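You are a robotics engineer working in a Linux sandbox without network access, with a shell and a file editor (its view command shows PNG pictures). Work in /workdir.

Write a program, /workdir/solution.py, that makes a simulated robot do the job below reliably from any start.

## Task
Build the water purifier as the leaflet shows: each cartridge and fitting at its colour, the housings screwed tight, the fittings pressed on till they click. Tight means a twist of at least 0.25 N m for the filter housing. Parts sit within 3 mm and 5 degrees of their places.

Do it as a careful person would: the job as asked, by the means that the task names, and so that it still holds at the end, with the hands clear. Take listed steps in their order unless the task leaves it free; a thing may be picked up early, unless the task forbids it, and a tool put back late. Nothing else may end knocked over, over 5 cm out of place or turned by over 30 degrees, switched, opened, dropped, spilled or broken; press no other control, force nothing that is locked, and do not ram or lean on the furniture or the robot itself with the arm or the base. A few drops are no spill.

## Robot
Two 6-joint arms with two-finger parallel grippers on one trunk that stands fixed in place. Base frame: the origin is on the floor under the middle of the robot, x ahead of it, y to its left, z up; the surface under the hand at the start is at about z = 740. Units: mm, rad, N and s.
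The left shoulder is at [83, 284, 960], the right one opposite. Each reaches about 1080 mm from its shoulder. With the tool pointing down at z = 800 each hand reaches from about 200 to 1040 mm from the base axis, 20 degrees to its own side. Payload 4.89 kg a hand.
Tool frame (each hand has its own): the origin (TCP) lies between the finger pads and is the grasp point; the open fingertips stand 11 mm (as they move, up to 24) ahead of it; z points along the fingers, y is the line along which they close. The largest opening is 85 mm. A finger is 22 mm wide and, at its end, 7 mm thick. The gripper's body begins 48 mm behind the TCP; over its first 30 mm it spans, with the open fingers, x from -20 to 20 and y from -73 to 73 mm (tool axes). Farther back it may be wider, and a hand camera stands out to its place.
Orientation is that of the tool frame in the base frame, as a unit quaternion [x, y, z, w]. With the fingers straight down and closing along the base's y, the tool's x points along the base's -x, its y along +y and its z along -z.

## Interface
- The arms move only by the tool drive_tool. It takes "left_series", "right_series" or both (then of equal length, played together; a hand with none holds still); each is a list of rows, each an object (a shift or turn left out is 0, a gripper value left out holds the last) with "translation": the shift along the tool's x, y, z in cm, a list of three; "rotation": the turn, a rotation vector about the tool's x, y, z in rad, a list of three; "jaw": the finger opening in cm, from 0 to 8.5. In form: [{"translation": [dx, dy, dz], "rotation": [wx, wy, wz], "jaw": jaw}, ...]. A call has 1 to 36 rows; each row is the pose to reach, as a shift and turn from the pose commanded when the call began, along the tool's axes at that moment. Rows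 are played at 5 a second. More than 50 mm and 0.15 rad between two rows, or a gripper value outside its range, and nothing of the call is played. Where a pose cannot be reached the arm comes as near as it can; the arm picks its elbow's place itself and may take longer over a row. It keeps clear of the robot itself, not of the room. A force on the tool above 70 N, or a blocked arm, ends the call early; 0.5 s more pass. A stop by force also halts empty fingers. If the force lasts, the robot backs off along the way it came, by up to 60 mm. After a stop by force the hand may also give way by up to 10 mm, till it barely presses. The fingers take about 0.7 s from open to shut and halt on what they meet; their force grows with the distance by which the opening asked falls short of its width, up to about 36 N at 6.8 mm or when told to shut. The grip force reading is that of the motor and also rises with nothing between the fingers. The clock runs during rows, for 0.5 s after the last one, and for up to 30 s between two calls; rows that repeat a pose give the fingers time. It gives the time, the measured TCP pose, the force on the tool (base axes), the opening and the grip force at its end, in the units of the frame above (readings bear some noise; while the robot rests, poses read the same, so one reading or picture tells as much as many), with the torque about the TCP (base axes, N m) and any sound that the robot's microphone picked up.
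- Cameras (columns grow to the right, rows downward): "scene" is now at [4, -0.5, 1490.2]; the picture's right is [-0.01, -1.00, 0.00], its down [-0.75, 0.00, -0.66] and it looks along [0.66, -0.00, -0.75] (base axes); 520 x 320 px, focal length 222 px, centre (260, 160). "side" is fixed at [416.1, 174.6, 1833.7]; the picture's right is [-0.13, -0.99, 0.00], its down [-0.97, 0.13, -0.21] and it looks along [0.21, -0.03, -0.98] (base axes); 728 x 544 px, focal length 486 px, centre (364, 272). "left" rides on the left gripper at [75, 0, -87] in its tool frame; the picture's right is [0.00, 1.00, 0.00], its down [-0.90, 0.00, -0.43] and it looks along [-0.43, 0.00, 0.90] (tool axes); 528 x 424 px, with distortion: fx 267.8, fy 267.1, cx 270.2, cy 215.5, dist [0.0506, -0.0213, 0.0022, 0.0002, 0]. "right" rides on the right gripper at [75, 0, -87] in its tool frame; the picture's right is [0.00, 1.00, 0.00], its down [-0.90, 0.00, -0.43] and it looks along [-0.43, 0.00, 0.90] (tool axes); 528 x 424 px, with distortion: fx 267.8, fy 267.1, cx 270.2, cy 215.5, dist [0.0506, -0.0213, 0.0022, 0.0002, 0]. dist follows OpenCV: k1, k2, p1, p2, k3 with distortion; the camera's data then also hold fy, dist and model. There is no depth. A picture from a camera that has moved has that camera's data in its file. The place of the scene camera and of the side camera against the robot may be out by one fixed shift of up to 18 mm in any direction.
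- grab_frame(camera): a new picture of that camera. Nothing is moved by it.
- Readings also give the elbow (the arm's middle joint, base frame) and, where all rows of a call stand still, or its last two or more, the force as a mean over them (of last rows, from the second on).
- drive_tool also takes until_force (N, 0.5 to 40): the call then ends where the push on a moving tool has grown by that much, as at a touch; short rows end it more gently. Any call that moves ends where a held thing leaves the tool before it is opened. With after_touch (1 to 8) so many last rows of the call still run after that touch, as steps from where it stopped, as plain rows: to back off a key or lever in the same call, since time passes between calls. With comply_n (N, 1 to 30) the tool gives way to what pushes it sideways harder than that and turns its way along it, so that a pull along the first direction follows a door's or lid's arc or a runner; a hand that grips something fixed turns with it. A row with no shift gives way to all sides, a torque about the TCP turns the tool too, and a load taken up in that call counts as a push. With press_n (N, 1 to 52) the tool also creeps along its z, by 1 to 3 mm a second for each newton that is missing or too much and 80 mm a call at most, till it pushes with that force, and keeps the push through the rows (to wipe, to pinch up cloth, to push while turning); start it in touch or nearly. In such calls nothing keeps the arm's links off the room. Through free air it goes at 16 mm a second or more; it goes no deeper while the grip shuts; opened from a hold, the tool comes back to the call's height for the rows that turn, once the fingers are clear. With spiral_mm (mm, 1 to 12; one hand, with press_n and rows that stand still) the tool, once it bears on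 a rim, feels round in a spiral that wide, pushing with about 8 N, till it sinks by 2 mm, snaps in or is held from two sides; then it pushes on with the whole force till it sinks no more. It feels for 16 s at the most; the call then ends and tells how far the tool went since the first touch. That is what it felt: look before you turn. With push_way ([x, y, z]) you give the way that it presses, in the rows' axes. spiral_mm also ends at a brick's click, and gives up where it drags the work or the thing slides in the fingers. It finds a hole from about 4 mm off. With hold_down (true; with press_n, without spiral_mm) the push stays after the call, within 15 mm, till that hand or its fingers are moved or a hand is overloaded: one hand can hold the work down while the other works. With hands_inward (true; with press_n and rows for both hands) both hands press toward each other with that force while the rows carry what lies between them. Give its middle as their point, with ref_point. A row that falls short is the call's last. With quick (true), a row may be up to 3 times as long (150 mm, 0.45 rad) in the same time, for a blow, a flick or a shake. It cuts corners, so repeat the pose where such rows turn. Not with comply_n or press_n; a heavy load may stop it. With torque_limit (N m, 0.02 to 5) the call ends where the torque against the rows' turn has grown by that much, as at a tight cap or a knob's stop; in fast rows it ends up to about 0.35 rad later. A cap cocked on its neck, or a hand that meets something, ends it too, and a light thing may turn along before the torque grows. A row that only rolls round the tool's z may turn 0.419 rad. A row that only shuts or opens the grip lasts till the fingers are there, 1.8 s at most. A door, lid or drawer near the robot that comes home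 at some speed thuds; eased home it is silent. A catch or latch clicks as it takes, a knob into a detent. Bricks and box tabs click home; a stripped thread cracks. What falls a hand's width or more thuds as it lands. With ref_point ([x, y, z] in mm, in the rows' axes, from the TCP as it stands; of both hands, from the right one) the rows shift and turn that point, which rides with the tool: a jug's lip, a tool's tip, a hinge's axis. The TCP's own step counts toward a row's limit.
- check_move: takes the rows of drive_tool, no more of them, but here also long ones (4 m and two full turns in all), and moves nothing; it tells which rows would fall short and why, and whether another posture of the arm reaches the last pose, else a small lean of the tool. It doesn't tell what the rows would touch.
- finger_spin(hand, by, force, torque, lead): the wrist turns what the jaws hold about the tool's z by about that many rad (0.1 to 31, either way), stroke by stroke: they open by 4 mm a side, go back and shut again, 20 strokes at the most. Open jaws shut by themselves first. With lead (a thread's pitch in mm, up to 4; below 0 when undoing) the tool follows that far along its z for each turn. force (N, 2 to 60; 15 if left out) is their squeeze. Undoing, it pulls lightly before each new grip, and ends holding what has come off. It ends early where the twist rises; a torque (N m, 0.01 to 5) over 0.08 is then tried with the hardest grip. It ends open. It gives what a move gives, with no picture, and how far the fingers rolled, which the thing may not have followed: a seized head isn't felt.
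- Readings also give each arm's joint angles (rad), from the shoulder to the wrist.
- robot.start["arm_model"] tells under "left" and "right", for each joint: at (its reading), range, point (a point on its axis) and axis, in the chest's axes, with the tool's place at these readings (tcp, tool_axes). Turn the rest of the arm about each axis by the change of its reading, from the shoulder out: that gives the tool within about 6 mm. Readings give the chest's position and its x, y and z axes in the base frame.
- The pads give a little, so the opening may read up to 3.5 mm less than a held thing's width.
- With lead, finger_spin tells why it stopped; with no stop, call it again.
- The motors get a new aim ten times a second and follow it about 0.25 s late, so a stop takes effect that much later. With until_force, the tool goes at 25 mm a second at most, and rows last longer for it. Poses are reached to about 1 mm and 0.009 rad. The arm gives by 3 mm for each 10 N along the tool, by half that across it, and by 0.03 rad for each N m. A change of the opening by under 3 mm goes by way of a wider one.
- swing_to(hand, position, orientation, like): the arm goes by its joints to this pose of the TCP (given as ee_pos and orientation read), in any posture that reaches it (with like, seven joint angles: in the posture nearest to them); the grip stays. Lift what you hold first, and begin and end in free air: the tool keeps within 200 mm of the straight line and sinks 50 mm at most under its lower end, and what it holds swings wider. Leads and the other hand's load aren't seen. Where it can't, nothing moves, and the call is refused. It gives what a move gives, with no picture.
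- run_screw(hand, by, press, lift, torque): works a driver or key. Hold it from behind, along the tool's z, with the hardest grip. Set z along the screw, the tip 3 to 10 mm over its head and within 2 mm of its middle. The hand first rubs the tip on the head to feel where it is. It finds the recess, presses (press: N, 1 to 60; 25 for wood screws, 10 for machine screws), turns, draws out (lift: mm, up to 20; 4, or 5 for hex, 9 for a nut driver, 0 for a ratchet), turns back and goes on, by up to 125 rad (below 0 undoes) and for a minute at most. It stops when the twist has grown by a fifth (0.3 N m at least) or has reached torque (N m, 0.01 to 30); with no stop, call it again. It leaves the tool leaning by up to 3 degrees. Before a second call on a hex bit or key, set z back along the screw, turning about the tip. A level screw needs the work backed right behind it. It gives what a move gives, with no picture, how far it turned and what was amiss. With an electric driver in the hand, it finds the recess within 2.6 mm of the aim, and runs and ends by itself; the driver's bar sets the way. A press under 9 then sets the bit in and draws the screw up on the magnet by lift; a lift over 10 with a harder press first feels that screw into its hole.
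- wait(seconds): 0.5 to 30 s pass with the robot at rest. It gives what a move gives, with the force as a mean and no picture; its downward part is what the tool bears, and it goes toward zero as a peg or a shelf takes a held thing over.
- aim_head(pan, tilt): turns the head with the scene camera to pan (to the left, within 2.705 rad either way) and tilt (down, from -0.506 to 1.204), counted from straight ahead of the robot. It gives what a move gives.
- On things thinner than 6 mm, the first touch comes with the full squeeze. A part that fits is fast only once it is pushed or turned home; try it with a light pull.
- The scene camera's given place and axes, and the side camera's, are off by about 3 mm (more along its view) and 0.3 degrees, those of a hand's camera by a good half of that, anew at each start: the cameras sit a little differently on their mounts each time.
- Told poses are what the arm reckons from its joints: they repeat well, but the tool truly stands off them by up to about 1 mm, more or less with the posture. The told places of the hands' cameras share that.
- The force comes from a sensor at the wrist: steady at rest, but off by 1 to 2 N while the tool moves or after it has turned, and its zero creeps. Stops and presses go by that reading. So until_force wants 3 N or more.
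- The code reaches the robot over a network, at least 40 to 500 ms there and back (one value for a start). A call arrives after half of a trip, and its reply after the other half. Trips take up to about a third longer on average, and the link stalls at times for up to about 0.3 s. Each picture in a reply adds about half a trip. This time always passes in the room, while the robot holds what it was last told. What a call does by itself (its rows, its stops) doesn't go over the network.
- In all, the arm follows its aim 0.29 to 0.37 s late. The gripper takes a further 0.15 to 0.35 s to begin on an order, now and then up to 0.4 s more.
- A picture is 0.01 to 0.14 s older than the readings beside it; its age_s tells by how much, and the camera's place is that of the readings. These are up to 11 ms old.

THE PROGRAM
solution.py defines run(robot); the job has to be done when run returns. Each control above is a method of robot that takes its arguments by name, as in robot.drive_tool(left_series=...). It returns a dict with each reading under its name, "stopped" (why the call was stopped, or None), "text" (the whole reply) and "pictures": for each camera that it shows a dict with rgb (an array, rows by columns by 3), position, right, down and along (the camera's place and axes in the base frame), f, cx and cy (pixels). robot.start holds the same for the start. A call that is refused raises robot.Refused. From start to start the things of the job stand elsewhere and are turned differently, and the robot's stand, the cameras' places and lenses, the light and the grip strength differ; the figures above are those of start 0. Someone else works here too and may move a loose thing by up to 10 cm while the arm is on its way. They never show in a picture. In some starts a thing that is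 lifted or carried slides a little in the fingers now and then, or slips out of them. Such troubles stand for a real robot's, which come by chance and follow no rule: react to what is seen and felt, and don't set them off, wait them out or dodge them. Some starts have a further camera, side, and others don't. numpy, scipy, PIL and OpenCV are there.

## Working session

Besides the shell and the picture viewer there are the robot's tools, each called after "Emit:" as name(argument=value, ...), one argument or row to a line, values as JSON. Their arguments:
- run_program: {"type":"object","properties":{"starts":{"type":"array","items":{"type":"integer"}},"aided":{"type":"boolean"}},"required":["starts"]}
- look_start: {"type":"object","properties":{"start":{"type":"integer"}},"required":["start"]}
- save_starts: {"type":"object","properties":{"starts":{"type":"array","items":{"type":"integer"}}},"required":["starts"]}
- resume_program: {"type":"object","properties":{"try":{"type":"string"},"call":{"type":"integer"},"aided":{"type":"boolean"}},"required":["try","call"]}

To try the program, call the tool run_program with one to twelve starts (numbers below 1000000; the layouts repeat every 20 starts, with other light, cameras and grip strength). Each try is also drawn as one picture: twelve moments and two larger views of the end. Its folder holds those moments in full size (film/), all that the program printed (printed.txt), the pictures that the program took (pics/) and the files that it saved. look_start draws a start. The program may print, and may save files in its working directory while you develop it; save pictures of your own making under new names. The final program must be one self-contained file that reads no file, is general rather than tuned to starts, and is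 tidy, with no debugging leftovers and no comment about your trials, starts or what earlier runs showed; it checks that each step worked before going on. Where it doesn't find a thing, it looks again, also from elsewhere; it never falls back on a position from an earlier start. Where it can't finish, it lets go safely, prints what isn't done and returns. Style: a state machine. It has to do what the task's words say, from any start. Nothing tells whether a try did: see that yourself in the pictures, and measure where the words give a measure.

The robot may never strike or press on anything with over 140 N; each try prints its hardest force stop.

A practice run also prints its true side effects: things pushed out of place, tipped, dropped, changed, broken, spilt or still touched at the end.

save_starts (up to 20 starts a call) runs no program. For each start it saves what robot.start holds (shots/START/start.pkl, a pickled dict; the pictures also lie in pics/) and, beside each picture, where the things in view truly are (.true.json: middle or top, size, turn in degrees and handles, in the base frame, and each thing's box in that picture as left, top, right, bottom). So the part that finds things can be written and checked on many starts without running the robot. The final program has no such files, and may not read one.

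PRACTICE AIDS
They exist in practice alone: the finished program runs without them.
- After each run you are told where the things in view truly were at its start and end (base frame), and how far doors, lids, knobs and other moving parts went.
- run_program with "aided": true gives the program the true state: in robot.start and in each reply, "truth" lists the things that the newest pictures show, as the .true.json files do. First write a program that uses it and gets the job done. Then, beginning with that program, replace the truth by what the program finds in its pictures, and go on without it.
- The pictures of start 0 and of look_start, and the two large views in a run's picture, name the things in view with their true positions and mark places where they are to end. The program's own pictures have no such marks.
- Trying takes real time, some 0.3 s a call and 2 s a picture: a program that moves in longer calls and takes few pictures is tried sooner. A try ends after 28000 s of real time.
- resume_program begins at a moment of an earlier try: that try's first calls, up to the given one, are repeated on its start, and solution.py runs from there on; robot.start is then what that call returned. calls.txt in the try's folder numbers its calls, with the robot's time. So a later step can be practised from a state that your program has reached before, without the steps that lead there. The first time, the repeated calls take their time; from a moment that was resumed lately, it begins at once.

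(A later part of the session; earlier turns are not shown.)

```bash
cd /workdir; cat src/20_grip.py src/22_arm.py src/40_hand.py
```

```text
# ------------------------------------------------------------------ the gripper and the arm

CAMERA_MOUNT = np.array([[0, -0.9026, -0.4304, 75], [1, 0, 0, 0], [0, -0.4304, 0.9026, -87.3], [0, 0, 0, 1]])
FINGERS_DOWN = turn(np.pi * Y)
WIDEST = 85.0


def tip_ahead(opening):
    """How far the fingertips stand ahead of the TCP; they move on an arc."""
    return np.sqrt(57.5 ** 2 - (opening / 2 - 5.7) ** 2) - 33


def finger_pieces(opening):
    """The fingers, their links and the palm as convex pieces in the tool frame."""
    gap, tip = opening / 2, tip_ahead(opening)
    knee = (62 + 0.11 * opening, -57 - 0.26 * opening)
    outlines = [
        (11, [(gap, tip), (gap + 7, tip), (gap + 13, tip - 12), (gap + 14, tip - 40), (gap, tip - 40)]),
        (14, [(gap + 1, tip - 38), (gap + 15, tip - 38), (gap + 30, tip - 47), (knee[0] + 3, knee[1]),
              (knee[0] - 10, knee[1] - 6), (gap + 1, tip - 48)]),
        (20, [(gap + 2, tip - 41), (gap + 13, tip - 41), (gap + 14, tip - 48), (22, -92), (7, -88)]),
        (14, [(0, -50), (16, -50), (28, -60), (0, -60)]),
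        (30, [(0, -67), (30, -67), (38, -95), (0, -95)])]
    return [np.array([(x, side * y, z) for x in (-half, half) for y, z in outline], float)
            for half, outline in outlines for side in (-1, 1)]


def pads_body():
    """The outlines of the wide open fingertips as the hand's own camera sees them."""
    gap, tip = 42.6, tip_ahead(85.2)
    lines = (((11, gap + 1.5, tip - 3.7), (11, gap + 6, tip - 3.7), Z),
             ((-6, gap, tip - 0.5), (8, gap, tip - 0.5), -Y),
             ((-10.7, gap, tip - 7), (-10.7, gap, tip - 33), -Y),
             ((11, gap + 6.6, tip - 1.5), (11, gap + 6.6, tip - 7), Y))
    rows = [edge_rows(spaced(a, b, 0.7) * side, unit(np.subtract(b, a)) * side, out * side, DARK)
            for a, b, out in lines for side in ((1, -1, 1), (1, 1, 1))]
    return Body([Block((-1, -1, -1), (1, 1, 1))], [Mark(np.vstack(rows), unit(X - Z))])


PADS = pads_body()



def hand_balls(opening):
    """Balls (x, y, z, radius) in the tool frame that together hold the gripper and its camera."""
    gap, tip = opening / 2, tip_ahead(opening)
    knuckle, knee = (0, gap + 17, tip - 53, 14), (0, 51 + 0.11 * opening, -60 - 0.26 * opening, 14)
    finger = np.array([
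        *[(x, gap + 3.5, tip - 3.5, 3.5) for x in (-7.5, 0, 7.5)],
        *[(x, gap + r, tip - z, r) for x in (-4.5, 4.5) for z, r in ((12, 6.5), (22, 7), (33, 7))],
        *[(x, gap + 8, tip - 49, 9) for x in (-11, 11)],
        *np.linspace(knuckle, knee, 3), (0, 14, -68, 19), (0, 40, -90, 22), (-40, 8, -105, 20)])
    body = [(0, 0, z, 44) for z in (-105, -140, -175, -210)] + [(80, 0, -104, 30), (52, 0, -125, 20)]
    return np.vstack([finger, finger * (1, -1, 1, 1), body])


def carried(poses, balls):
    """The balls as they stand at each of the poses."""
    points = balls[:, :3] @ poses[..., :3, :3].swapaxes(-1, -2) + poses[..., None, :3, 3]
    return np.concatenate([points, np.broadcast_to(balls[:, 3:], points[..., :1].shape)], -1)


class Arm:
    """The geometry of one arm with its elbow up.  Its methods take arrays of tool poses."""
    TOOL, LINK, OFFSET = 242.0, 100.0, 134.0
    FOLDED, STRETCHED = 153.0, 812.0
    ROLL = 2.95

    def __init__(self, root):
        self.root, self.side = root, np.sign(root[1])

    def wrist(self, positions, axes):
        """The wrist's last pivot, the way of the link before it, and the normal of the arm's plane."""
        pivot = positions - self.TOOL * axes
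        x, y = np.moveaxis(pivot - self.root, -1, 0)[:2]
        pan = np.arctan2(y, x) + self.side * np.arcsin(self.OFFSET / np.hypot(x, y).clip(self.OFFSET))
        normal = np.stack([-np.sin(pan), np.cos(pan), 0 * pan], -1)
        return pivot, unit(np.cross(axes, normal)), normal

    def roll(self, tools):
        """The angle of the last joint; it falls as the tool turns about its z."""
        link = self.wrist(tools[..., :3, 3], tools[..., :3, 2])[1]
        return np.arctan2(-(link * tools[..., :3, 1]).sum(-1), -(link * tools[..., :3, 0]).sum(-1))

    def rolled(self, positions, axes, rolls):
        """The tool poses with these positions, z axes and angles of the last joint."""
        link = self.wrist(positions, axes)[1]
        x = np.sin(rolls)[..., None] * np.cross(axes, link) - np.cos(rolls)[..., None] * link
        tools = np.zeros(x.shape[:-1] + (4, 4))
        tools[..., :3, :] = np.stack(np.broadcast_arrays(x, np.cross(axes, x), axes, positions), -1)
        tools[..., 3, 3] = 1
        return tools

    def strain(self, tools):
        """A cost that grows near the arm's limits and is endless beyond them."""
        pivot, link, normal = self.wrist(tools[..., :3, 3], tools[..., :3, 2])
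        span = np.linalg.norm(np.cross(pivot - self.LINK * link - self.root, normal), axis=-1)
        roll, sideways = abs(self.roll(tools)), abs((tools[..., :3, 2] * normal).sum(-1))
        shares = np.array([ramp(span, 740, self.STRETCHED), ramp(span, 300, self.FOLDED),
                           ramp(roll, 2.6, self.ROLL), ramp(sideways, 0.6, 0.88)])
        return np.where(shares.max(0) < 1, (shares ** 2).sum(0), np.inf)

    def wrist_balls(self, tools):
        pivot, link, normal = self.wrist(tools[..., :3, 3], tools[..., :3, 2])
        points = np.stack([pivot] + [pivot - self.LINK * link + self.side * d * normal for d in (0, 70, 140)], -2)
        return np.concatenate([points, np.full(points[..., :1].shape, 58)], -1)

    def balls(self, tools, of_hand):
        return np.concatenate([carried(tools, of_hand), self.wrist_balls(tools)], -2)

    def within_reach(self, tool):
        """The nearest pose that the arm reaches on the level line from its root."""
        way = unit((tool[:3, 3] - self.root) * (1, 1, 0))
        tools = np.array([shift(d * way) @ tool for d in sorted(range(-250, 120, 5), key=abs)])
        return tools[np.isfinite(self.strain(tools)).argmax()]

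    def line(self, start, end, step, twist):
        """Poses on the straight way to the end, at most a step and a twist apart, with an even roll."""
        def spread(count):
            return self.rolled(np.linspace(start[:3, 3], end[:3, 3], count + 1),
                               unit(np.linspace(start[:3, 2], end[:3, 2], count + 1)),
                               np.linspace(self.roll(start), self.roll(end), count + 1))

        trial = Rotation.from_matrix(spread(16)[:, :3, :3])
        turning = 16 * (trial[1:] * trial[:-1].inv()).magnitude().max()
        return list(spread(int(max(apart(start, end) / step, turning / twist)) + 1)[1:])


# ------------------------------------------------------------------ moving a hand

HOMES = {"left": (380, 330, 1250), "right": (380, -500, 1250)}
MOST_ROWS = 36
STEP, TWIST, FAST_ROLL = 46.0, 0.14, 0.38


class Trouble(Exception):
    """Something did not go as planned."""


class Hand:
    """One arm with its gripper and its camera."""

    def __init__(self, robot, name):
        self.robot, self.name, self.reply = robot, name, robot.start
        self.arm = Arm(np.add(robot.start["chest position"], robot.start["arm_model"][name]["point"][0]))
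        self.home = placed(FINGERS_DOWN, HOMES[name])
        self.mount, self.white = CAMERA_MOUNT, None

    def reading(self, key):
        return np.array(self.reply[f"{self.name}_{key}"])

    @property
    def tool(self):
        return placed(turn(Rotation.from_quat(self.reading("orientation")).as_rotvec()), self.reading("ee_pos"))

    @property
    def opening(self):
        return float(self.reading("width").clip(0, WIDEST))

    @property
    def roll(self):
        return float(self.arm.roll(self.tool))

    @property
    def torque(self):
        return float(self.reading("wrist_torque")[2])

    @property
    def parked(self):
        return apart(self.tool, self.home) < 10

    def distance_when_parked(self, points):
        """The distance of points from upright posts that hold the parked hand, its shoulder and the trunk."""
        feet = np.array([self.home[:3, 3] + (-30, 0, 90), self.arm.root * (1, 0.83, 0), (-20, 0, 0)])
        offsets = np.minimum(points[..., None, :] - feet, (np.inf, np.inf, 0))
        return (np.sqrt(np.einsum("...i,...i", offsets, offsets)) - (130, 168, 130)).min(-1)

    def heard_click(self):
        return any(sound in str(self.reply.get("heard")) for sound in ("snap", "click"))

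    def look(self):
        picture = self.robot.grab_frame(camera=self.name)["pictures"][self.name]
        view = View(picture, self.tool, self.opening, self.mount)
        if self.white is not None:
            view.balance(self.white)
        return view

    def rows(self, tools):
        moves = inverse(self.tool) @ np.array(tools)
        return [{"translation": (move[:3, 3] / 10).tolist(), "rotation": rotvec_of(move).tolist()} for move in moves]

    def play(self, rows, **options):
        """Plays the rows of one call; tells whether it was stopped."""
        self.reply = self.robot.drive_tool(**{f"{self.name}_series": rows}, **options)
        return bool(self.reply["stopped"])

    def follow(self, tools, **options):
        """Goes through any number of poses, turning by under half a turn a call; tells whether it was stopped."""
        while tools:
            rows = self.rows(tools[:MOST_ROWS])
            rows = list(itertools.takewhile(lambda row: np.linalg.norm(row["rotation"]) < 2.95, rows))
            if self.play(rows, **options):
                return True
            tools = tools[len(rows):] if apart(self.tool, tools[len(rows) - 1]) < 10 else []
        return False

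    def travel(self, corners, step=STEP):
        """Goes from corner to corner through free air, pausing for a row at each."""
        for way in (corners, corners[-1:]):
            lines = [self.arm.line(start, end, step, TWIST) + [end] for start, end in zip([self.tool, *way], way)]
            if self.follow(sum(lines, [])):
                raise Trouble(self.reply["stopped"])
            if apart(self.tool, way[-1]) < 4 and turned_apart(self.tool, way[-1]) < 0.05:
                return
        raise Trouble("the arm fell short of its aim")

    def feel(self, start, end, force):
        """Goes slowly from the start to the end, or till it touches; tells whether it touched."""
        tools = self.arm.line(start, end, max(2.5, apart(start, end) / 30), TWIST)
        return self.follow(self.arm.line(self.tool, start, 4, TWIST / 2) + tools, until_force=force)

    def spiral(self):
        """Feels round for the way straight down."""
        self.play([{"translation": [0, 0, 0]}] * 6, press_n=10, spiral_mm=4, push_way=(-self.tool[2, :3]).tolist())

    def pause(self):
        self.reply = self.robot.wait(seconds=1)

    def grip(self, opening):
        if abs(opening - self.opening) > 2:
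            self.play([{"jaw": float(np.clip(opening, 0, WIDEST)) / 10}])

    def twist(self, hold, angle, step=FAST_ROLL, lead=0.0, **options):
        """Turns the tool round the axis of a part, along a thread of the given lead; tells whether it was stopped."""
        axis = -hold.pose[2, :3]
        step = min(step, FAST_ROLL if axis[2] > 0.999 else TWIST)
        rows = [{"translation": (hold.turning(a, lead)[:3, 3] / 10).tolist(), "rotation": (a * axis).tolist()}
                for a in np.linspace(0, angle, int(abs(angle) / step) + 2)[1:MOST_ROWS + 1]]
        return abs(angle) > 0.02 and self.play(rows, **options)


def travel_together(hands, goals):
    """Brings both hands straight to poses with the fingers down."""
    lines = [hand.arm.line(hand.tool, goal, STEP, TWIST) for hand, goal in zip(hands, goals)]
    count = max(map(len, lines)) + 1
    series = {f"{hand.name}_series": hand.rows(line + line[-1:] * (count - len(line)))
              for hand, line in zip(hands, lines)}
    reply = hands[0].robot.drive_tool(**series)
    for hand in hands:
        hand.reply = reply
```

```bash
cd /workdir; cat src/50_plan.py
```

```text
# ------------------------------------------------------------------ planning

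ROOMY = 12.0
TIGHT = 2.0
LIFT = 35.0
PLAY = 12.0


@dataclass(eq=False)
class Hold:
    """A way to hold a part: the tool's pose in the part's frame, and how far it backs off to be clear."""
    width: float
    pose: np.ndarray
    back: float
    cost: float
    family: int

    @property
    def opening(self):
        return self.width + PLAY

    def backed(self, tool, share=1.0):
        return tool @ shift(0, 0, -share * self.back)

    def turning(self, angle, lead=0.0):
        """The tool's move, in its own frame, that screws the part down by an angle."""
        return inverse(self.pose) @ shift(0, 0, -lead * angle / (2 * np.pi)) @ turn(-angle * Z) @ self.pose


@functools.lru_cache(None)
def holds_of(kind):
    """All holds in which the hand clears the part itself.  Those of one family differ only in their heading."""
    holds = []
    tilts = {way * tilt for way in (-1, 1) for tilt in (0, 10, 20, 30, 45, 60, 90, 120, 135, 150, 180)}
    for family, (grip, tilt) in enumerate(itertools.product(kind.grips, sorted(tilts))):
        tip = tip_ahead(grip.width)
        for angle in grip.headings:
            pose = (shift(grip.point) @ turn(deg(angle) * Z) @ turn(deg(tilt) * Y) @ FINGERS_DOWN
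                    @ shift(0, 0, grip.beyond - tip))
            back = tip - apply(inverse(pose), kind.body.points)[:, 2].min() + 22
            hold = Hold(grip.width, pose, back, grip.cost, family)
            balls = carried(np.array([hold.backed(pose, share) for share in np.linspace(0, 1, 8)]),
                            hand_balls(hold.opening))
            if (kind.body.distance(balls[..., :3]) - balls[..., 3]).min() > 4:
                holds.append(hold)
    return holds


@dataclass
class Plan:
    """A hand takes a thing by a hold and brings it to a goal, which is its seat or a free spot."""
    cost: float
    hand: "Hand"
    thing: Thing
    hold: Hold
    goal: np.ndarray
    mounts: bool = True

    @property
    def grasp(self):
        return self.thing.pose @ self.hold.pose


def cheapest(plans):
    return min((plan for plan in plans if plan and np.isfinite(plan.cost)), key=lambda plan: plan.cost, default=None)


class Planner:
    """Chooses holds, spots and ways that keep a hand clear of the scene and of the other hand.
    It shuns the tool poses at which something went wrong, the more so for the hand to which it happened."""

    def __init__(self, scene, hands):
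        self.scene, self.hands = scene, hands
        self.shunned = []

    def room(self, hand, tools, of_hand, skip, enough):
        """How far the hand stays from everything at each pose, counted up to `enough`."""
        balls = hand.arm.balls(tools, of_hand)
        points, radii = balls[..., :3], balls[..., 3]
        low, high = points.reshape(-1, 3).min(0), points.reshape(-1, 3).max(0)
        gaps = np.minimum(radii + enough, self.scene.from_wall(points))
        for thing in self.scene.besides(skip):
            if np.linalg.norm(thing.middle - thing.middle.clip(low, high)) < thing.kind.body.extent + 60 + enough:
                level = points[..., 2] - radii - enough < thing.top
                gaps[level] = thing.distance(points[level], gaps[level])
        for other in self.hands:
            if other is not hand:
                gaps = np.minimum(gaps, other.distance_when_parked(points))
        grounded = points[..., 2] - 1.15 * radii - self.scene.level < TRAY_FLOOR
        grounded[grounded] = (points[..., 2] - 1.15 * radii)[grounded] < self.scene.floor(points[grounded])
        return np.where(grounded, 0, gaps - radii).min(-1)

    def costs(self, thing, pose, rise):
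        """What it costs each hand, by each hold, to take or leave the thing at a pose and to raise it there."""
        holds = holds_of(thing.kind)
        tools = pose @ np.array([hold.pose for hold in holds])
        lean = np.degrees(np.arccos(np.clip(-tools[:, 2, 2], -1, 1)))
        moves = [-share * np.array([[hold.back] for hold in holds]) * tools[:, :3, 2] for share in (0, 0.3, 0.6, 1)]
        sweeps = np.repeat(tools[:, None], 6, 1)
        sweeps[..., :3, 3] += np.stack(np.broadcast_arrays(*moves, rise / 2 * Z, rise * Z), 1)
        costs = np.array([hand.arm.strain(sweeps).max(1) for hand in self.hands])
        costs += lean / 12 + 2 * ramp(lean, 45, 62) + [hold.cost for hold in holds]
        for hand, other in self.shunned:
            near = np.linalg.norm(tools[:, :3, 3] - other[:3, 3], axis=1) < 25
            costs += 3 * near * ramp((tools[:, :3, :3] * other[:3, :3]).sum((1, 2)), 2.5, 3)
            costs[self.hands.index(hand)] += 2 * near
        costs[:, (lean > 62) | (abs(tools[:, 2, 1]) > 0.25)] = np.inf
        openings = np.array([hold.opening for hold in holds])
        for (k, hand), opening in itertools.product(enumerate(self.hands), set(openings)):
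            fair = np.isfinite(costs[k]) & (openings == opening)
            if fair.any():
                room = self.room(hand, sweeps[fair], hand_balls(opening), thing, ROOMY).min(1)
                costs[k, fair] += np.where(room > TIGHT, 4 * ramp(room, ROOMY, TIGHT) ** 2, np.inf)
        return costs

    def pairing(self, thing, taking, goal, leaving, mounts=True):
        """The best plan by the costs of taking the thing and of leaving it at the goal."""
        holds = holds_of(thing.kind)
        poses, families = np.array([hold.pose for hold in holds]), np.array([hold.family for hold in holds])
        any_heading = thing.kind.round and not (mounts and thing.kind.keyed)
        first, second = np.nonzero(families[:, None] == families if any_heading else np.eye(len(holds)))
        plans = []
        for k, hand in enumerate(self.hands):
            now, then, last = (hand.arm.roll(tools) for tools in (hand.tool, thing.pose @ poses, goal @ poses))
            costs = taking[k, first] + leaving[k, second] + 0.3 * hand.parked
            costs += 0.15 * (abs(then[first] - now) + abs(last[second] - then[first]))
            hold, seated = holds[first[costs.argmin()]], holds[second[costs.argmin()]]
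            plans.append(Plan(costs.min(), hand, thing, hold, goal @ seated.pose @ inverse(hold.pose), mounts))
        return cheapest(plans)

    def free_spots(self, thing, near, count=5):
        """Places on the bare table with room round them, the handiest first."""
        points = np.mgrid[400:900:12, -500:500:12, self.scene.level:self.scene.level + 1].reshape(3, -1).T
        room = np.minimum(self.scene.margin(points) - 15, 90) * ~self.scene.on_tray(points, 0)
        for other in self.scene.besides(thing):
            room = other.distance(points + 10 * Z, room)
        costs = np.linalg.norm(points - near, axis=1) - 4 * room
        costs[room < thing.kind.body.half[:2].max() + 12] = np.inf
        while count and np.isfinite(costs.min()):
            spot, count = points[costs.argmin()], count - 1
            costs[np.linalg.norm(points - spot, axis=1) < 90] = np.inf
            yield spot

    def stopovers(self, thing, taking, spots, rests):
        """Plans that leave the thing at one of the spots, resting in one of the given ways."""
        for spot, rest in itertools.product(spots, rests):
            for angle in range(0, 360, 45 if has_heading(thing.kind, rest) else 360):
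                goal = shift(spot[:2], self.scene.level) @ turn(deg(angle) * Z) @ rest
                points = apply(goal, thing.kind.body.points)
                if min(other.distance(points, 10).min() for other in self.scene.besides(thing)) > 8:
                    plan = self.pairing(thing, taking, goal, self.costs(thing, goal, LIFT), mounts=False)
                    if plan:
                        yield replace(plan, cost=plan.cost + 4)

    def mounting(self, things, seat, hover):
        """The best next move that brings one of the things to the seat, or nearer to it."""
        leaving = self.costs(things[0], seat, hover)
        takings = {thing: self.costs(thing, thing.pose, LIFT) for thing in things}
        kind = things[0].kind
        standing = [np.eye(4)] * (kind is not SPOUT)
        lying = [rest for rest in kind.resting() if abs(rest[2, 2]) < 0.1]

        def direct(thing, taking):
            heading_unsure = kind.keyed and standing and not thing.upright
            return None if heading_unsure else self.pairing(thing, taking, seat, leaving)

        def stood_up(thing, taking):
            return cheapest([direct(thing, taking), *self.stopovers(thing, taking, [thing.middle], standing)])

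        def detours(rests, sequel):
            for thing in (thing for thing in things if np.isfinite(takings[thing].min())):
                spots, pose = self.free_spots(thing, (thing.middle + seat[:3, 3]) / 2), thing.pose
                for plan in self.stopovers(thing, takings[thing], spots, rests):
                    thing.pose = plan.goal
                    onward = sequel(thing, self.costs(thing, plan.goal, LIFT))
                    thing.pose = pose
                    yield onward and replace(plan, cost=plan.cost + onward.cost)

        best = cheapest(direct(thing, takings[thing]) for thing in things)
        for dear, rests, sequel in ((9, standing, direct), (22, lying, stood_up)):
            if not best or best.cost > dear:
                best = cheapest([best, *detours(rests, sequel)])
        return best or self.clearing(things)

    def clearing(self, things):
        """A plan that takes away the nearest loose part that stands in the way of one of the things."""
        def gap(other):
            return min(other.distance(thing.middle[None], 100)[0] for thing in things if thing is not other)

        neighbours = [other for other in self.scene.besides(*things) if other.kind in KIT and not other.mounted]
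        for other in sorted((other for other in neighbours if gap(other) < 90), key=gap):
            taking, spots = self.costs(other, other.pose, LIFT), self.free_spots(other, other.middle)
            plan = cheapest(self.stopovers(other, taking, spots, [np.eye(4)] * (other.kind is not SPOUT)))
            if plan:
                return plan
        return None

    def viewpoint(self, plan):
        """A clear pose above the grasp, and beside it if there is room, for a second angle on the part."""
        before = plan.hold.backed(plan.grasp)
        tools = np.array([plan.hand.arm.within_reach(shift(0, 0, rise) @ before @ shift(0, side, 0))
                          for rise in (max(self.scene.level + 180 - before[2, 3], 40), 0) for side in (45, -45, 0)])
        return tools[self.room(plan.hand, tools, hand_balls(plan.hold.opening), None, 25).round().argmax()]

    def spin(self, hand, tool, hold, thing):
        """The longest range of the last joint through which the hand can turn round the thing."""
        rolls = np.linspace(-2.9, 2.9, 59)
        tools = np.array([tool @ hold.turning(angle) for angle in hand.arm.roll(tool) - rolls])
        room = self.room(hand, tools, hand_balls(hold.opening), thing, ROOMY)
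        clear = np.isfinite(hand.arm.strain(tools) + hand.arm.strain(hold.backed(tools))) & (room > TIGHT)
        runs = [[roll for roll, _ in run] for free, run in itertools.groupby(zip(rolls, clear), lambda e: e[1]) if free]
        longest = max(runs, key=len, default=[0])
        return longest[0], longest[-1]

    def screwing(self, thing, seat):
        """A plan that takes a seated housing at the start of the longest stroke; a far one with a leaning hand."""
        steep = {hold.family: hold for hold in holds_of(thing.kind) if hold.pose[2, 2] < -0.9}
        plans = []
        for hand, hold in itertools.product(self.hands, steep.values()):
            low, high = self.spin(hand, seat @ hold.pose, hold, thing)
            start = seat @ hold.pose @ hold.turning(hand.arm.roll(seat @ hold.pose) - high)
            cost = hand.arm.strain(hold.backed(start)) + 0.5 * hand.parked + 100 * (1 + hold.pose[2, 2]) + low - high
            plans.append(Plan(cost if high - low > 0.6 else np.inf, hand, thing, hold, start @ inverse(hold.pose)))
        return cheapest(plans)

    def route(self, hand, goal, of_hand, skip, slope=0.0):
        """The corners of the shortest clear way to the goal: straight, or up, across and down again.
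        Where it cannot rise or sink on the spot, it does so over a share of the way, the slope."""
        start, best, least = hand.tool, None, np.inf
        inward = slope * (goal - start)[:2, 3]
        for level in np.arange(min(start[2, 3], goal[2, 3]), 1280, 30):
            raised = [hand.arm.within_reach(shift(way * inward, level - end[2, 3]) @ end)
                      for end, way in ((start, 1), (goal, -1)) if level > end[2, 3] + 5]
            corners = [start, *raised, goal]
            tools = np.array(sum((hand.arm.line(a, b, 10, 0.07) for a, b in zip(corners, corners[1:])), [start]))
            if len(tools) > least:
                break
            room = self.room(hand, tools, of_hand, skip, 25)
            passable = room[-1] > -2 and room.min() > min(TIGHT, room[0] - 1, room[-1] - 1)
            cost = len(tools) + (((25 - room) / 5) ** 2).sum() + 30 * np.isinf(hand.arm.strain(tools[2:-1])).sum()
            if passable and cost < least:
                best, least = corners[1:], cost
        return best if best or slope > 0.3 else self.route(hand, goal, of_hand, skip, slope + 0.2)
```

```bash
cd /workdir; cat src/70_job.py
```

```text
# ------------------------------------------------------------------ the job

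SURVEY_LEVEL = 1100.0
STATIONS = (((450, 380), (720, -160)), ((740, 380), (450, -150)), ((720, 140), (450, -450)), ((450, 110), (740, -450)))
THREAD_RISE, THREAD_LEAD = 8.3, 2.9
EASY_TURN = 17.4
TIGHT_TWIST = 0.35
TRIES = 16


@dataclass(eq=False)
class Step:
    """A sort of part, its place in the base's frame, and how far it slides down over or into what bears it.
    It notes the thing that sits there, how far that was turned, and whether it has clicked or is tight."""
    kind: Kind
    place: np.ndarray
    entry: float
    thing: Thing = None
    turned: float = 0.0
    fast: bool = False
    done: bool = False

    @property
    def hover(self):
        return self.entry + 12

    @property
    def seat(self):
        """Where the part is to sit now: a housing rides on its thread till it is screwed down."""
        rise = max(0.0, THREAD_RISE - THREAD_LEAD * self.turned / (2 * np.pi))
        return shift(self.place + rise * (self.kind is HOUSING) * Z)


def leaflet_steps():
    steps = [Step(RING, np.array([x, BOSS_Y, DECK]), 14) for x in BOSS_X]
    steps += [Step(kind, np.array([x, BOSS_Y, BOSS_TOP]), 15) for kind, x in zip(CARTRIDGES, BOSS_X)]
    steps += [Step(BUNG, np.array([x, BOSS_Y, BOSS_TOP + 80]), 10) for x in BOSS_X]
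    steps += [Step(HOUSING, np.array([x, BOSS_Y, DECK + 3]), 101) for x in BOSS_X]
    pegs = dict(zip(FITTINGS, PEG_X))
    return steps + [Step(kind, np.array([pegs[kind], PEG_Y, DECK]), 14) for kind in (KNOB, GAUGE, SPOUT, ELBOW)]


State = enum.Enum("State", "SURVEY CHOOSE FIND SEARCH AIM GRASP CARRY ALIGN SET_DOWN INSERT PRESS VERIFY "
                           "REGRIP CENTRE SCREW TIGHTEN INSPECT RECOVER FINISH")


class Job:
    """The state machine.  Each state is the method of its name and gives the next state."""

    def __init__(self, robot):
        self.robot = robot
        self.hands = [Hand(robot, name) for name in HOMES]
        self.scene = Scene()
        self.planner = Planner(self.scene, self.hands)
        self.steps = leaflet_steps()
        self.hand = self.hands[0]
        self.plan = self.held = self.goal = self.origin = self.overview = None
        self.tries, self.jolted, self.tours = 0, False, itertools.count()

    def run(self):
        state = State.SURVEY
        while state:
            try:
                state = getattr(self, state.name.lower())()
            except (Trouble, self.robot.Refused) as trouble:
                print(f"{state.name.lower()}: {trouble}")
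                state = None if state is State.FINISH else State.RECOVER

    # ---- means

    @property
    def step(self):
        return next((step for step in self.steps if not step.done), None)

    @property
    def seat(self):
        return self.scene.base.pose @ self.step.seat

    @property
    def target(self):
        """The tool's pose with the held part at its goal."""
        return (self.scene.base.pose @ self.goal if self.plan.mounts else self.plan.goal) @ inverse(self.held)

    def stacked(self, step, kind):
        """The step of the given kind that has its place over or under that of this step."""
        return min((other for other in self.steps if other.kind is kind),
                   key=lambda other: abs(other.place[0] - step.place[0]))

    def out_of_tries(self):
        self.tries += 1
        return self.tries > TRIES

    def holding(self):
        return self.held is not None and abs(self.hand.opening - self.plan.hold.width) < 5

    def check_hold(self):
        if not self.holding():
            raise Trouble(f"the {self.plan.thing.kind.name} has slipped")

    def go(self, goal):
        balls, load = hand_balls(self.hand.opening), None
        if self.held is not None:
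            load = self.plan.thing
            balls = np.vstack([balls, np.insert(apply(self.held, load.kind.body.points[::3]), 3, 0, axis=1)])
        corners = self.planner.route(self.hand, goal, balls, load)
        if corners is None:
            raise Trouble("no clear way")
        self.hand.travel(corners)

    def work_with(self, chosen):
        """Parks every hand but the chosen one."""
        for self.hand in sorted(self.hands, key=lambda hand: hand is not self.hand):
            if self.hand is not chosen and not self.hand.parked:
                self.go(self.hand.home)
        self.hand = chosen or self.hand

    def look(self):
        if self.held is not None:
            self.plan.thing.pose = self.hand.tool @ self.held
        return self.hand.look()

    def look_down_on(self, point):
        """Views of a place on the table from two sides."""
        if self.held is None:
            self.work_with(min(self.hands, key=lambda hand: np.linalg.norm(hand.arm.root - point) + 150 * hand.parked))
        views = []
        for offset in ((45, 70), (0, -70)):
            x, y = np.clip(point[:2] + offset, (380, -800), (1000, 380))
            self.go(self.hand.arm.within_reach(placed(FINGERS_DOWN, (x, y, 1020))))
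            views.append(self.look())
        return views

    def check_base(self, views):
        """Measures the base, and looks for it where it has been moved; tells whether it was at its place."""
        if self.scene.confirm_base(views):
            return True
        if not self.scene.seek_base(self.look_down_on(self.scene.base.middle)):
            raise Trouble("the base is not in sight")
        return False

    def tour(self):
        """Views of the whole table, by hand; each tour takes them from other places than the last."""
        views, offset = {hand: [] for hand in self.hands}, next(self.tours) % 4 * np.array([-25.0, -30, 15])
        for places in STATIONS:
            travel_together(self.hands, [placed(FINGERS_DOWN, (*place, SURVEY_LEVEL) + offset) for place in places])
            for hand in self.hands:
                views[hand].append(hand.look())
        return views

    def lower(self, past=5.0):
        """Lowers the part till it bears, at most so far past its goal, and feels for the way in where it stops short."""
        hand, target = self.hand, self.target
        touched = hand.feel(shift(0, 0, self.shortfall()) @ target, shift(0, 0, -past) @ target, 6)
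        guided = self.holding() and (self.plan.mounts or self.plan.thing.kind is SPOUT)
        if guided and touched and self.shortfall() > 3.5 and not hand.heard_click():
            hand.spiral()

    def shortfall(self):
        return self.hand.tool[2, 3] - self.target[2, 3]

    def let_go(self):
        """Opens the fingers and draws them back from the part."""
        self.plan.thing.pose, self.held = self.hand.tool @ self.held, None
        self.hand.grip(max(self.plan.hold.opening, self.hand.opening + 8))
        self.hand.travel([self.plan.hold.backed(self.hand.tool)], step=15)

    def put_back(self):
        """Makes the place from which the held part was taken its goal, and gives the state that follows."""
        self.plan = replace(self.plan, goal=self.origin, mounts=False)
        return State.CARRY

    def adopt(self, thing):
        """Notes that the thing sits at the seat of the open step, and gives the state that follows."""
        step = self.step
        step.thing, thing.mounted, step.done = thing, True, step.fast or step.kind is not HOUSING
        if step.kind in CARTRIDGES:
            self.stacked(step, BUNG).place[:2] = (inverse(self.scene.base.pose) @ thing.pose)[:2, 3]
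        if not step.done:
            return State.REGRIP
        print(f"done: {step.kind.name}")
        self.plan, self.tries = None, 0
        self.planner.shunned.clear()
        return State.CHOOSE

    # ---- states

    def survey(self):
        """Looks over the table, finds the large things, trues the cameras on the base and finds the parts."""
        if self.out_of_tries():
            return State.FINISH
        by_hand = self.tour()
        views, scene = sum(by_hand.values(), []), self.scene
        for hand, own in by_hand.items():
            hand.white = table_white(own, scene.level)
            for view in own:
                view.balance(hand.white)
        if not scene.furnish(Search(views, *WORK_AREA, 5)):
            return State.SURVEY
        for hand, own in by_hand.items():
            hand.mount = calibrate(own, scene.base.pose)[0]
        scene.confirm_base(views)
        scene.stock(views)
        self.tries = 0
        return State.CHOOSE

    def choose(self):
        """Plans the next move for the leaflet's first open step."""
        if not self.step or self.out_of_tries():
            return State.FINISH
        if self.jolted:
            return State.INSPECT
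        if self.step.thing:
            return State.REGRIP
        things = self.scene.loose(self.step.kind)
        for thing in things:
            if (self.step.fast or thing.kind not in FITTINGS) and sits_at(thing.kind, thing.pose, self.seat):
                return self.adopt(thing)
        self.plan = self.planner.mounting(things, self.seat, self.step.hover) if things else None
        return State.AIM if self.plan else State.SEARCH

    def find(self):
        """Looks for the part where it was last, at its seat, and round about."""
        scene, thing = self.scene, self.plan.thing
        views = self.look_down_on(thing.middle)
        scene.confirm_base(views)
        maybe_seated = thing.kind is self.step.kind and apart(thing.pose, self.seat) < 150
        if maybe_seated and scene.confirm_seat(thing, self.seat, views) or scene.confirm(thing, views):
            return State.CHOOSE
        scene.things.remove(thing)
        self.plan = None
        found = scene.seek(thing.kind, views, thing.middle, 220) or scene.seek_on_deck(thing.kind, views)
        return State.CHOOSE if found and self.tries < TRIES / 2 else State.SEARCH

    def search(self):
        """Looks for all loose parts over the whole table, and for the one that is still missing on the base."""
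        self.tries += 2
        self.work_with(None)
        self.scene.stock(sum(self.tour().values(), []))
        if len(self.scene.all(self.step.kind)) < KIT[self.step.kind]:
            views = self.look_down_on(self.scene.base.middle)
            seated = Thing(self.step.kind, self.seat)
            if self.check_base(views) and self.scene.confirm_seat(seated, self.seat, views):
                self.scene.things.append(seated)
            else:
                self.scene.seek_on_deck(self.step.kind, views)
        return State.CHOOSE

    def aim(self):
        """Looks at the part from above and from just before it."""
        plan, thing = self.plan, self.plan.thing
        self.work_with(plan.hand)
        planned = thing.pose
        self.hand.grip(plan.hold.opening)
        self.go(self.planner.viewpoint(plan))
        views = [self.look()]
        self.scene.review(views[0], thing)
        if not self.scene.confirm(thing, views):
            return State.FIND
        if apart(thing.pose, planned) > 8 or turned_apart(thing.pose, planned) > deg(20):
            return State.CHOOSE
        self.go(plan.hold.backed(plan.grasp))
        return State.GRASP if self.scene.confirm(thing, views + [self.look()]) else State.FIND

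    def grasp(self):
        """Takes the part and lifts it."""
        plan, hand, grasp = self.plan, self.hand, self.plan.grasp
        if hand.feel(plan.hold.backed(grasp), grasp, 6) and apart(hand.tool, grasp) > 2.5:
            raise Trouble("the fingers met something")
        hand.grip(0)
        self.held, self.origin = inverse(plan.hold.pose), plan.thing.pose
        self.goal = inverse(self.scene.base.pose) @ plan.goal
        if not self.holding():
            self.let_go()
            raise Trouble(f"the fingers did not get the {plan.thing.kind.name}")
        if plan.mounts and sits_at(plan.thing.kind, self.origin, self.seat):
            return State.INSERT
        hand.travel([shift(0, 0, LIFT) @ hand.tool], step=12)
        return State.CARRY

    def carry(self):
        """Brings the part over its goal, higher than all that is mounted, and checks the base."""
        top = max(thing.top for thing in self.scene.built)
        rise = max(top - self.seat[2, 3], self.step.hover) + 20 if self.plan.mounts else 50
        self.go(self.hand.arm.within_reach(shift(0, 0, rise) @ self.target))
        self.overview = self.look()
        return State.ALIGN if not self.plan.mounts or self.check_base([self.overview]) else State.RECOVER

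    def align(self):
        """Hovers close over the goal; measures the base and how the part sits in the fingers."""
        thing = self.plan.thing
        self.go(shift(0, 0, self.step.hover if self.plan.mounts else 25) @ self.target)
        view = self.look()
        if self.plan.mounts:
            self.check_hold()
            self.scene.confirm_base([view])
        x, y, z = view.tool[:3, :3].T
        views = [self.overview.taken_from(view.tool), view]
        pose, quality = refit(thing.kind.body, thing.pose, views, freedom([x]), freedom([x, z], [y]))
        if quality > PRESENT:
            self.held = inverse(view.tool) @ with_heading(thing.kind, pose, views)
        if self.plan.mounts and turned_apart(self.target, view.tool) > deg(20):
            return self.put_back()
        return State.INSERT if self.plan.mounts else State.SET_DOWN

    def set_down(self):
        """Leaves the part at a spot from which it is taken anew."""
        self.lower()
        self.let_go()
        return State.CHOOSE

    def insert(self):
        """Lowers the part onto its seat.  A housing is let go just over its thread, to centre itself on it."""
        kind = self.step.kind
        self.lower(-3 if kind is HOUSING else 5)
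        self.check_hold()
        if kind in FITTINGS:
            return State.PRESS
        if self.shortfall() > 5:
            raise Trouble(f"the {kind.name} did not go home")
        self.let_go()
        return State.VERIFY

    def press(self):
        """Presses a fitting till it clicks; where no click is heard, a light pull tells whether it is fast."""
        hand = self.hand
        if not hand.heard_click() and self.shortfall() < 8:
            hand.feel(hand.tool, shift(0, 0, -self.shortfall() - 9) @ hand.tool, 14)
        if not hand.heard_click() and not hand.feel(hand.tool, shift(0, 0, 8) @ hand.tool, 4):
            raise Trouble(f"the {self.step.kind.name} did not click")
        self.step.fast = True
        self.let_go()
        return State.VERIFY

    def verify(self):
        """Looks whether the part that was let go sits at its seat."""
        thing, view = self.plan.thing, self.look()
        self.scene.confirm_base([view])
        if self.scene.confirm_seat(thing, self.seat, [view]) or self.step.fast:
            return self.adopt(thing)
        self.jolted = True
        return State.FIND

    def regrip(self):
        """Puts the fingers round the housing on its thread, of the hand that can turn it best."""
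        self.plan = self.planner.screwing(self.step.thing, self.seat)
        if not self.plan:
            raise Trouble("no hand can turn the housing")
        hand, hold = self.plan.hand, self.plan.hold
        self.goal = inverse(self.scene.base.pose) @ self.plan.goal
        self.work_with(hand)
        hand.grip(hold.opening)
        self.go(hand.arm.within_reach(hold.backed(self.plan.goal @ hold.pose)))
        if not self.check_base([self.look()]):
            return State.CHOOSE
        grasp = self.scene.base.pose @ self.goal @ hold.pose
        if hand.feel(hold.backed(grasp, 0.7), grasp, 6):
            raise Trouble("the fingers met something")
        offset = np.linalg.norm((self.step.thing.pose - self.seat)[:2, 3])
        return State.CENTRE if offset > 1.5 or self.tries > 1 else State.SCREW

    def centre(self):
        """Nudges the housing onto the middle of its thread, from two ways at right angles."""
        hand, hold = self.hand, self.plan.hold
        low = self.planner.spin(hand, hand.tool, hold, self.step.thing)[0]
        for angle in (0, min(np.pi / 2, hand.roll - low)):
            hand.twist(hold, angle)
            hand.grip(0)
            hand.grip(hold.opening)
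        return State.SCREW

    def screw(self):
        """Turns the housing by one stroke of the wrist, slowly near the end of the thread."""
        hand, step, hold = self.hand, self.step, self.plan.hold
        low, high = self.planner.spin(hand, hand.tool, hold, step.thing)
        hand.twist(hold, hand.roll - high)
        hand.grip(0)
        resisted = False
        while hand.roll > low + 0.1 and not resisted:
            before, easy = hand.roll, EASY_TURN - step.turned
            angle, speed, limit = (easy, FAST_ROLL, 0.55) if easy > 0.5 else (0.8, 0.08, 0.3)
            resisted = hand.twist(hold, min(angle, before - low), speed, THREAD_LEAD, torque_limit=limit)
            step.turned += before - hand.roll
        hand.grip(hold.opening)
        if resisted:
            return State.TIGHTEN
        if step.turned > 2 * EASY_TURN:
            step.turned = 0.0
            raise Trouble("the housing does not draw tight")
        return State.SCREW

    def tighten(self):
        """Turns the housing on by small steps, and measures the twist that it bears against that of open fingers."""
        hand, hold = self.hand, self.plan.hold
        hand.twist(hold, min(0, hand.roll - self.planner.spin(hand, hand.tool, hold, self.step.thing)[0] - 0.3))
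        hand.grip(0)
        slack = hand.torque
        for _ in range(10):
            hand.twist(hold, 0.025)
            if hand.torque - slack > TIGHT_TWIST + 0.15:
                break
        borne = hand.torque
        hand.grip(hold.opening)
        if borne - hand.torque < TIGHT_TWIST:
            return State.FINISH if self.out_of_tries() else State.SCREW
        self.step.fast = True
        hand.travel([hold.backed(hand.tool)], step=15)
        return State.VERIFY

    def inspect(self):
        """After a trouble at the base, checks that the parts that merely lie on it are still there."""
        scene, views = self.scene, self.look_down_on(self.scene.base.middle)
        self.jolted = not self.check_base(views)
        for step in self.steps if not self.jolted else ():
            bare = step.done and not step.fast and not self.stacked(step, HOUSING).thing
            plain = [view for view in views if bare and scene.in_plain_sight(step.thing, view, 0.35)]
            if plain and not scene.confirm_seat(step.thing, scene.base.pose @ step.seat, plain):
                print(f"a {step.kind.name} has left its seat")
                scene.things.remove(step.thing)
                step.thing, step.done = None, False
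        return State.CHOOSE

    def recover(self):
        """Backs off after a trouble.  A part that is still held is tried again, or else put back."""
        hand, plan = self.hand, self.plan
        if self.out_of_tries():
            return State.FINISH
        hand.pause()
        self.jolted |= bool(self.scene.things and self.scene.on_deck(hand.tool[:3, 3]))
        if self.held is not None and hand.opening > 3:
            if apart(hand.tool, self.target) < self.step.hover:
                hand.feel(hand.tool, shift(0, 0, self.step.hover - self.shortfall()) @ hand.tool, 15)
            if self.tries % 3 == 0 or not self.holding():
                self.planner.shunned.append((hand, self.target))
                return self.put_back()
            return State.CARRY
        if self.held is not None:
            plan.thing.pose, self.held = self.scene.settled(plan.thing.kind, hand.tool @ self.held), None
        elif plan:
            self.planner.shunned.append((plan.hand, plan.grasp))
            hand.grip(plan.hold.opening)
        if plan and apart(hand.tool, plan.grasp) < plan.hold.back:
            hand.travel([plan.hold.backed(hand.tool)], step=10)
        return State.FIND if plan and not self.step.thing else State.CHOOSE

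    def finish(self):
        """Tells what is not done, sets down what is still held, and takes the hands away."""
        for step in self.steps:
            if not step.done:
                print(f"not done: {step.kind.name}")
        if self.held is not None:
            self.put_back()
            self.go(shift(0, 0, 25) @ self.target)
            self.set_down()
        self.work_with(None)


def run(robot):
    Job(robot).run()
```

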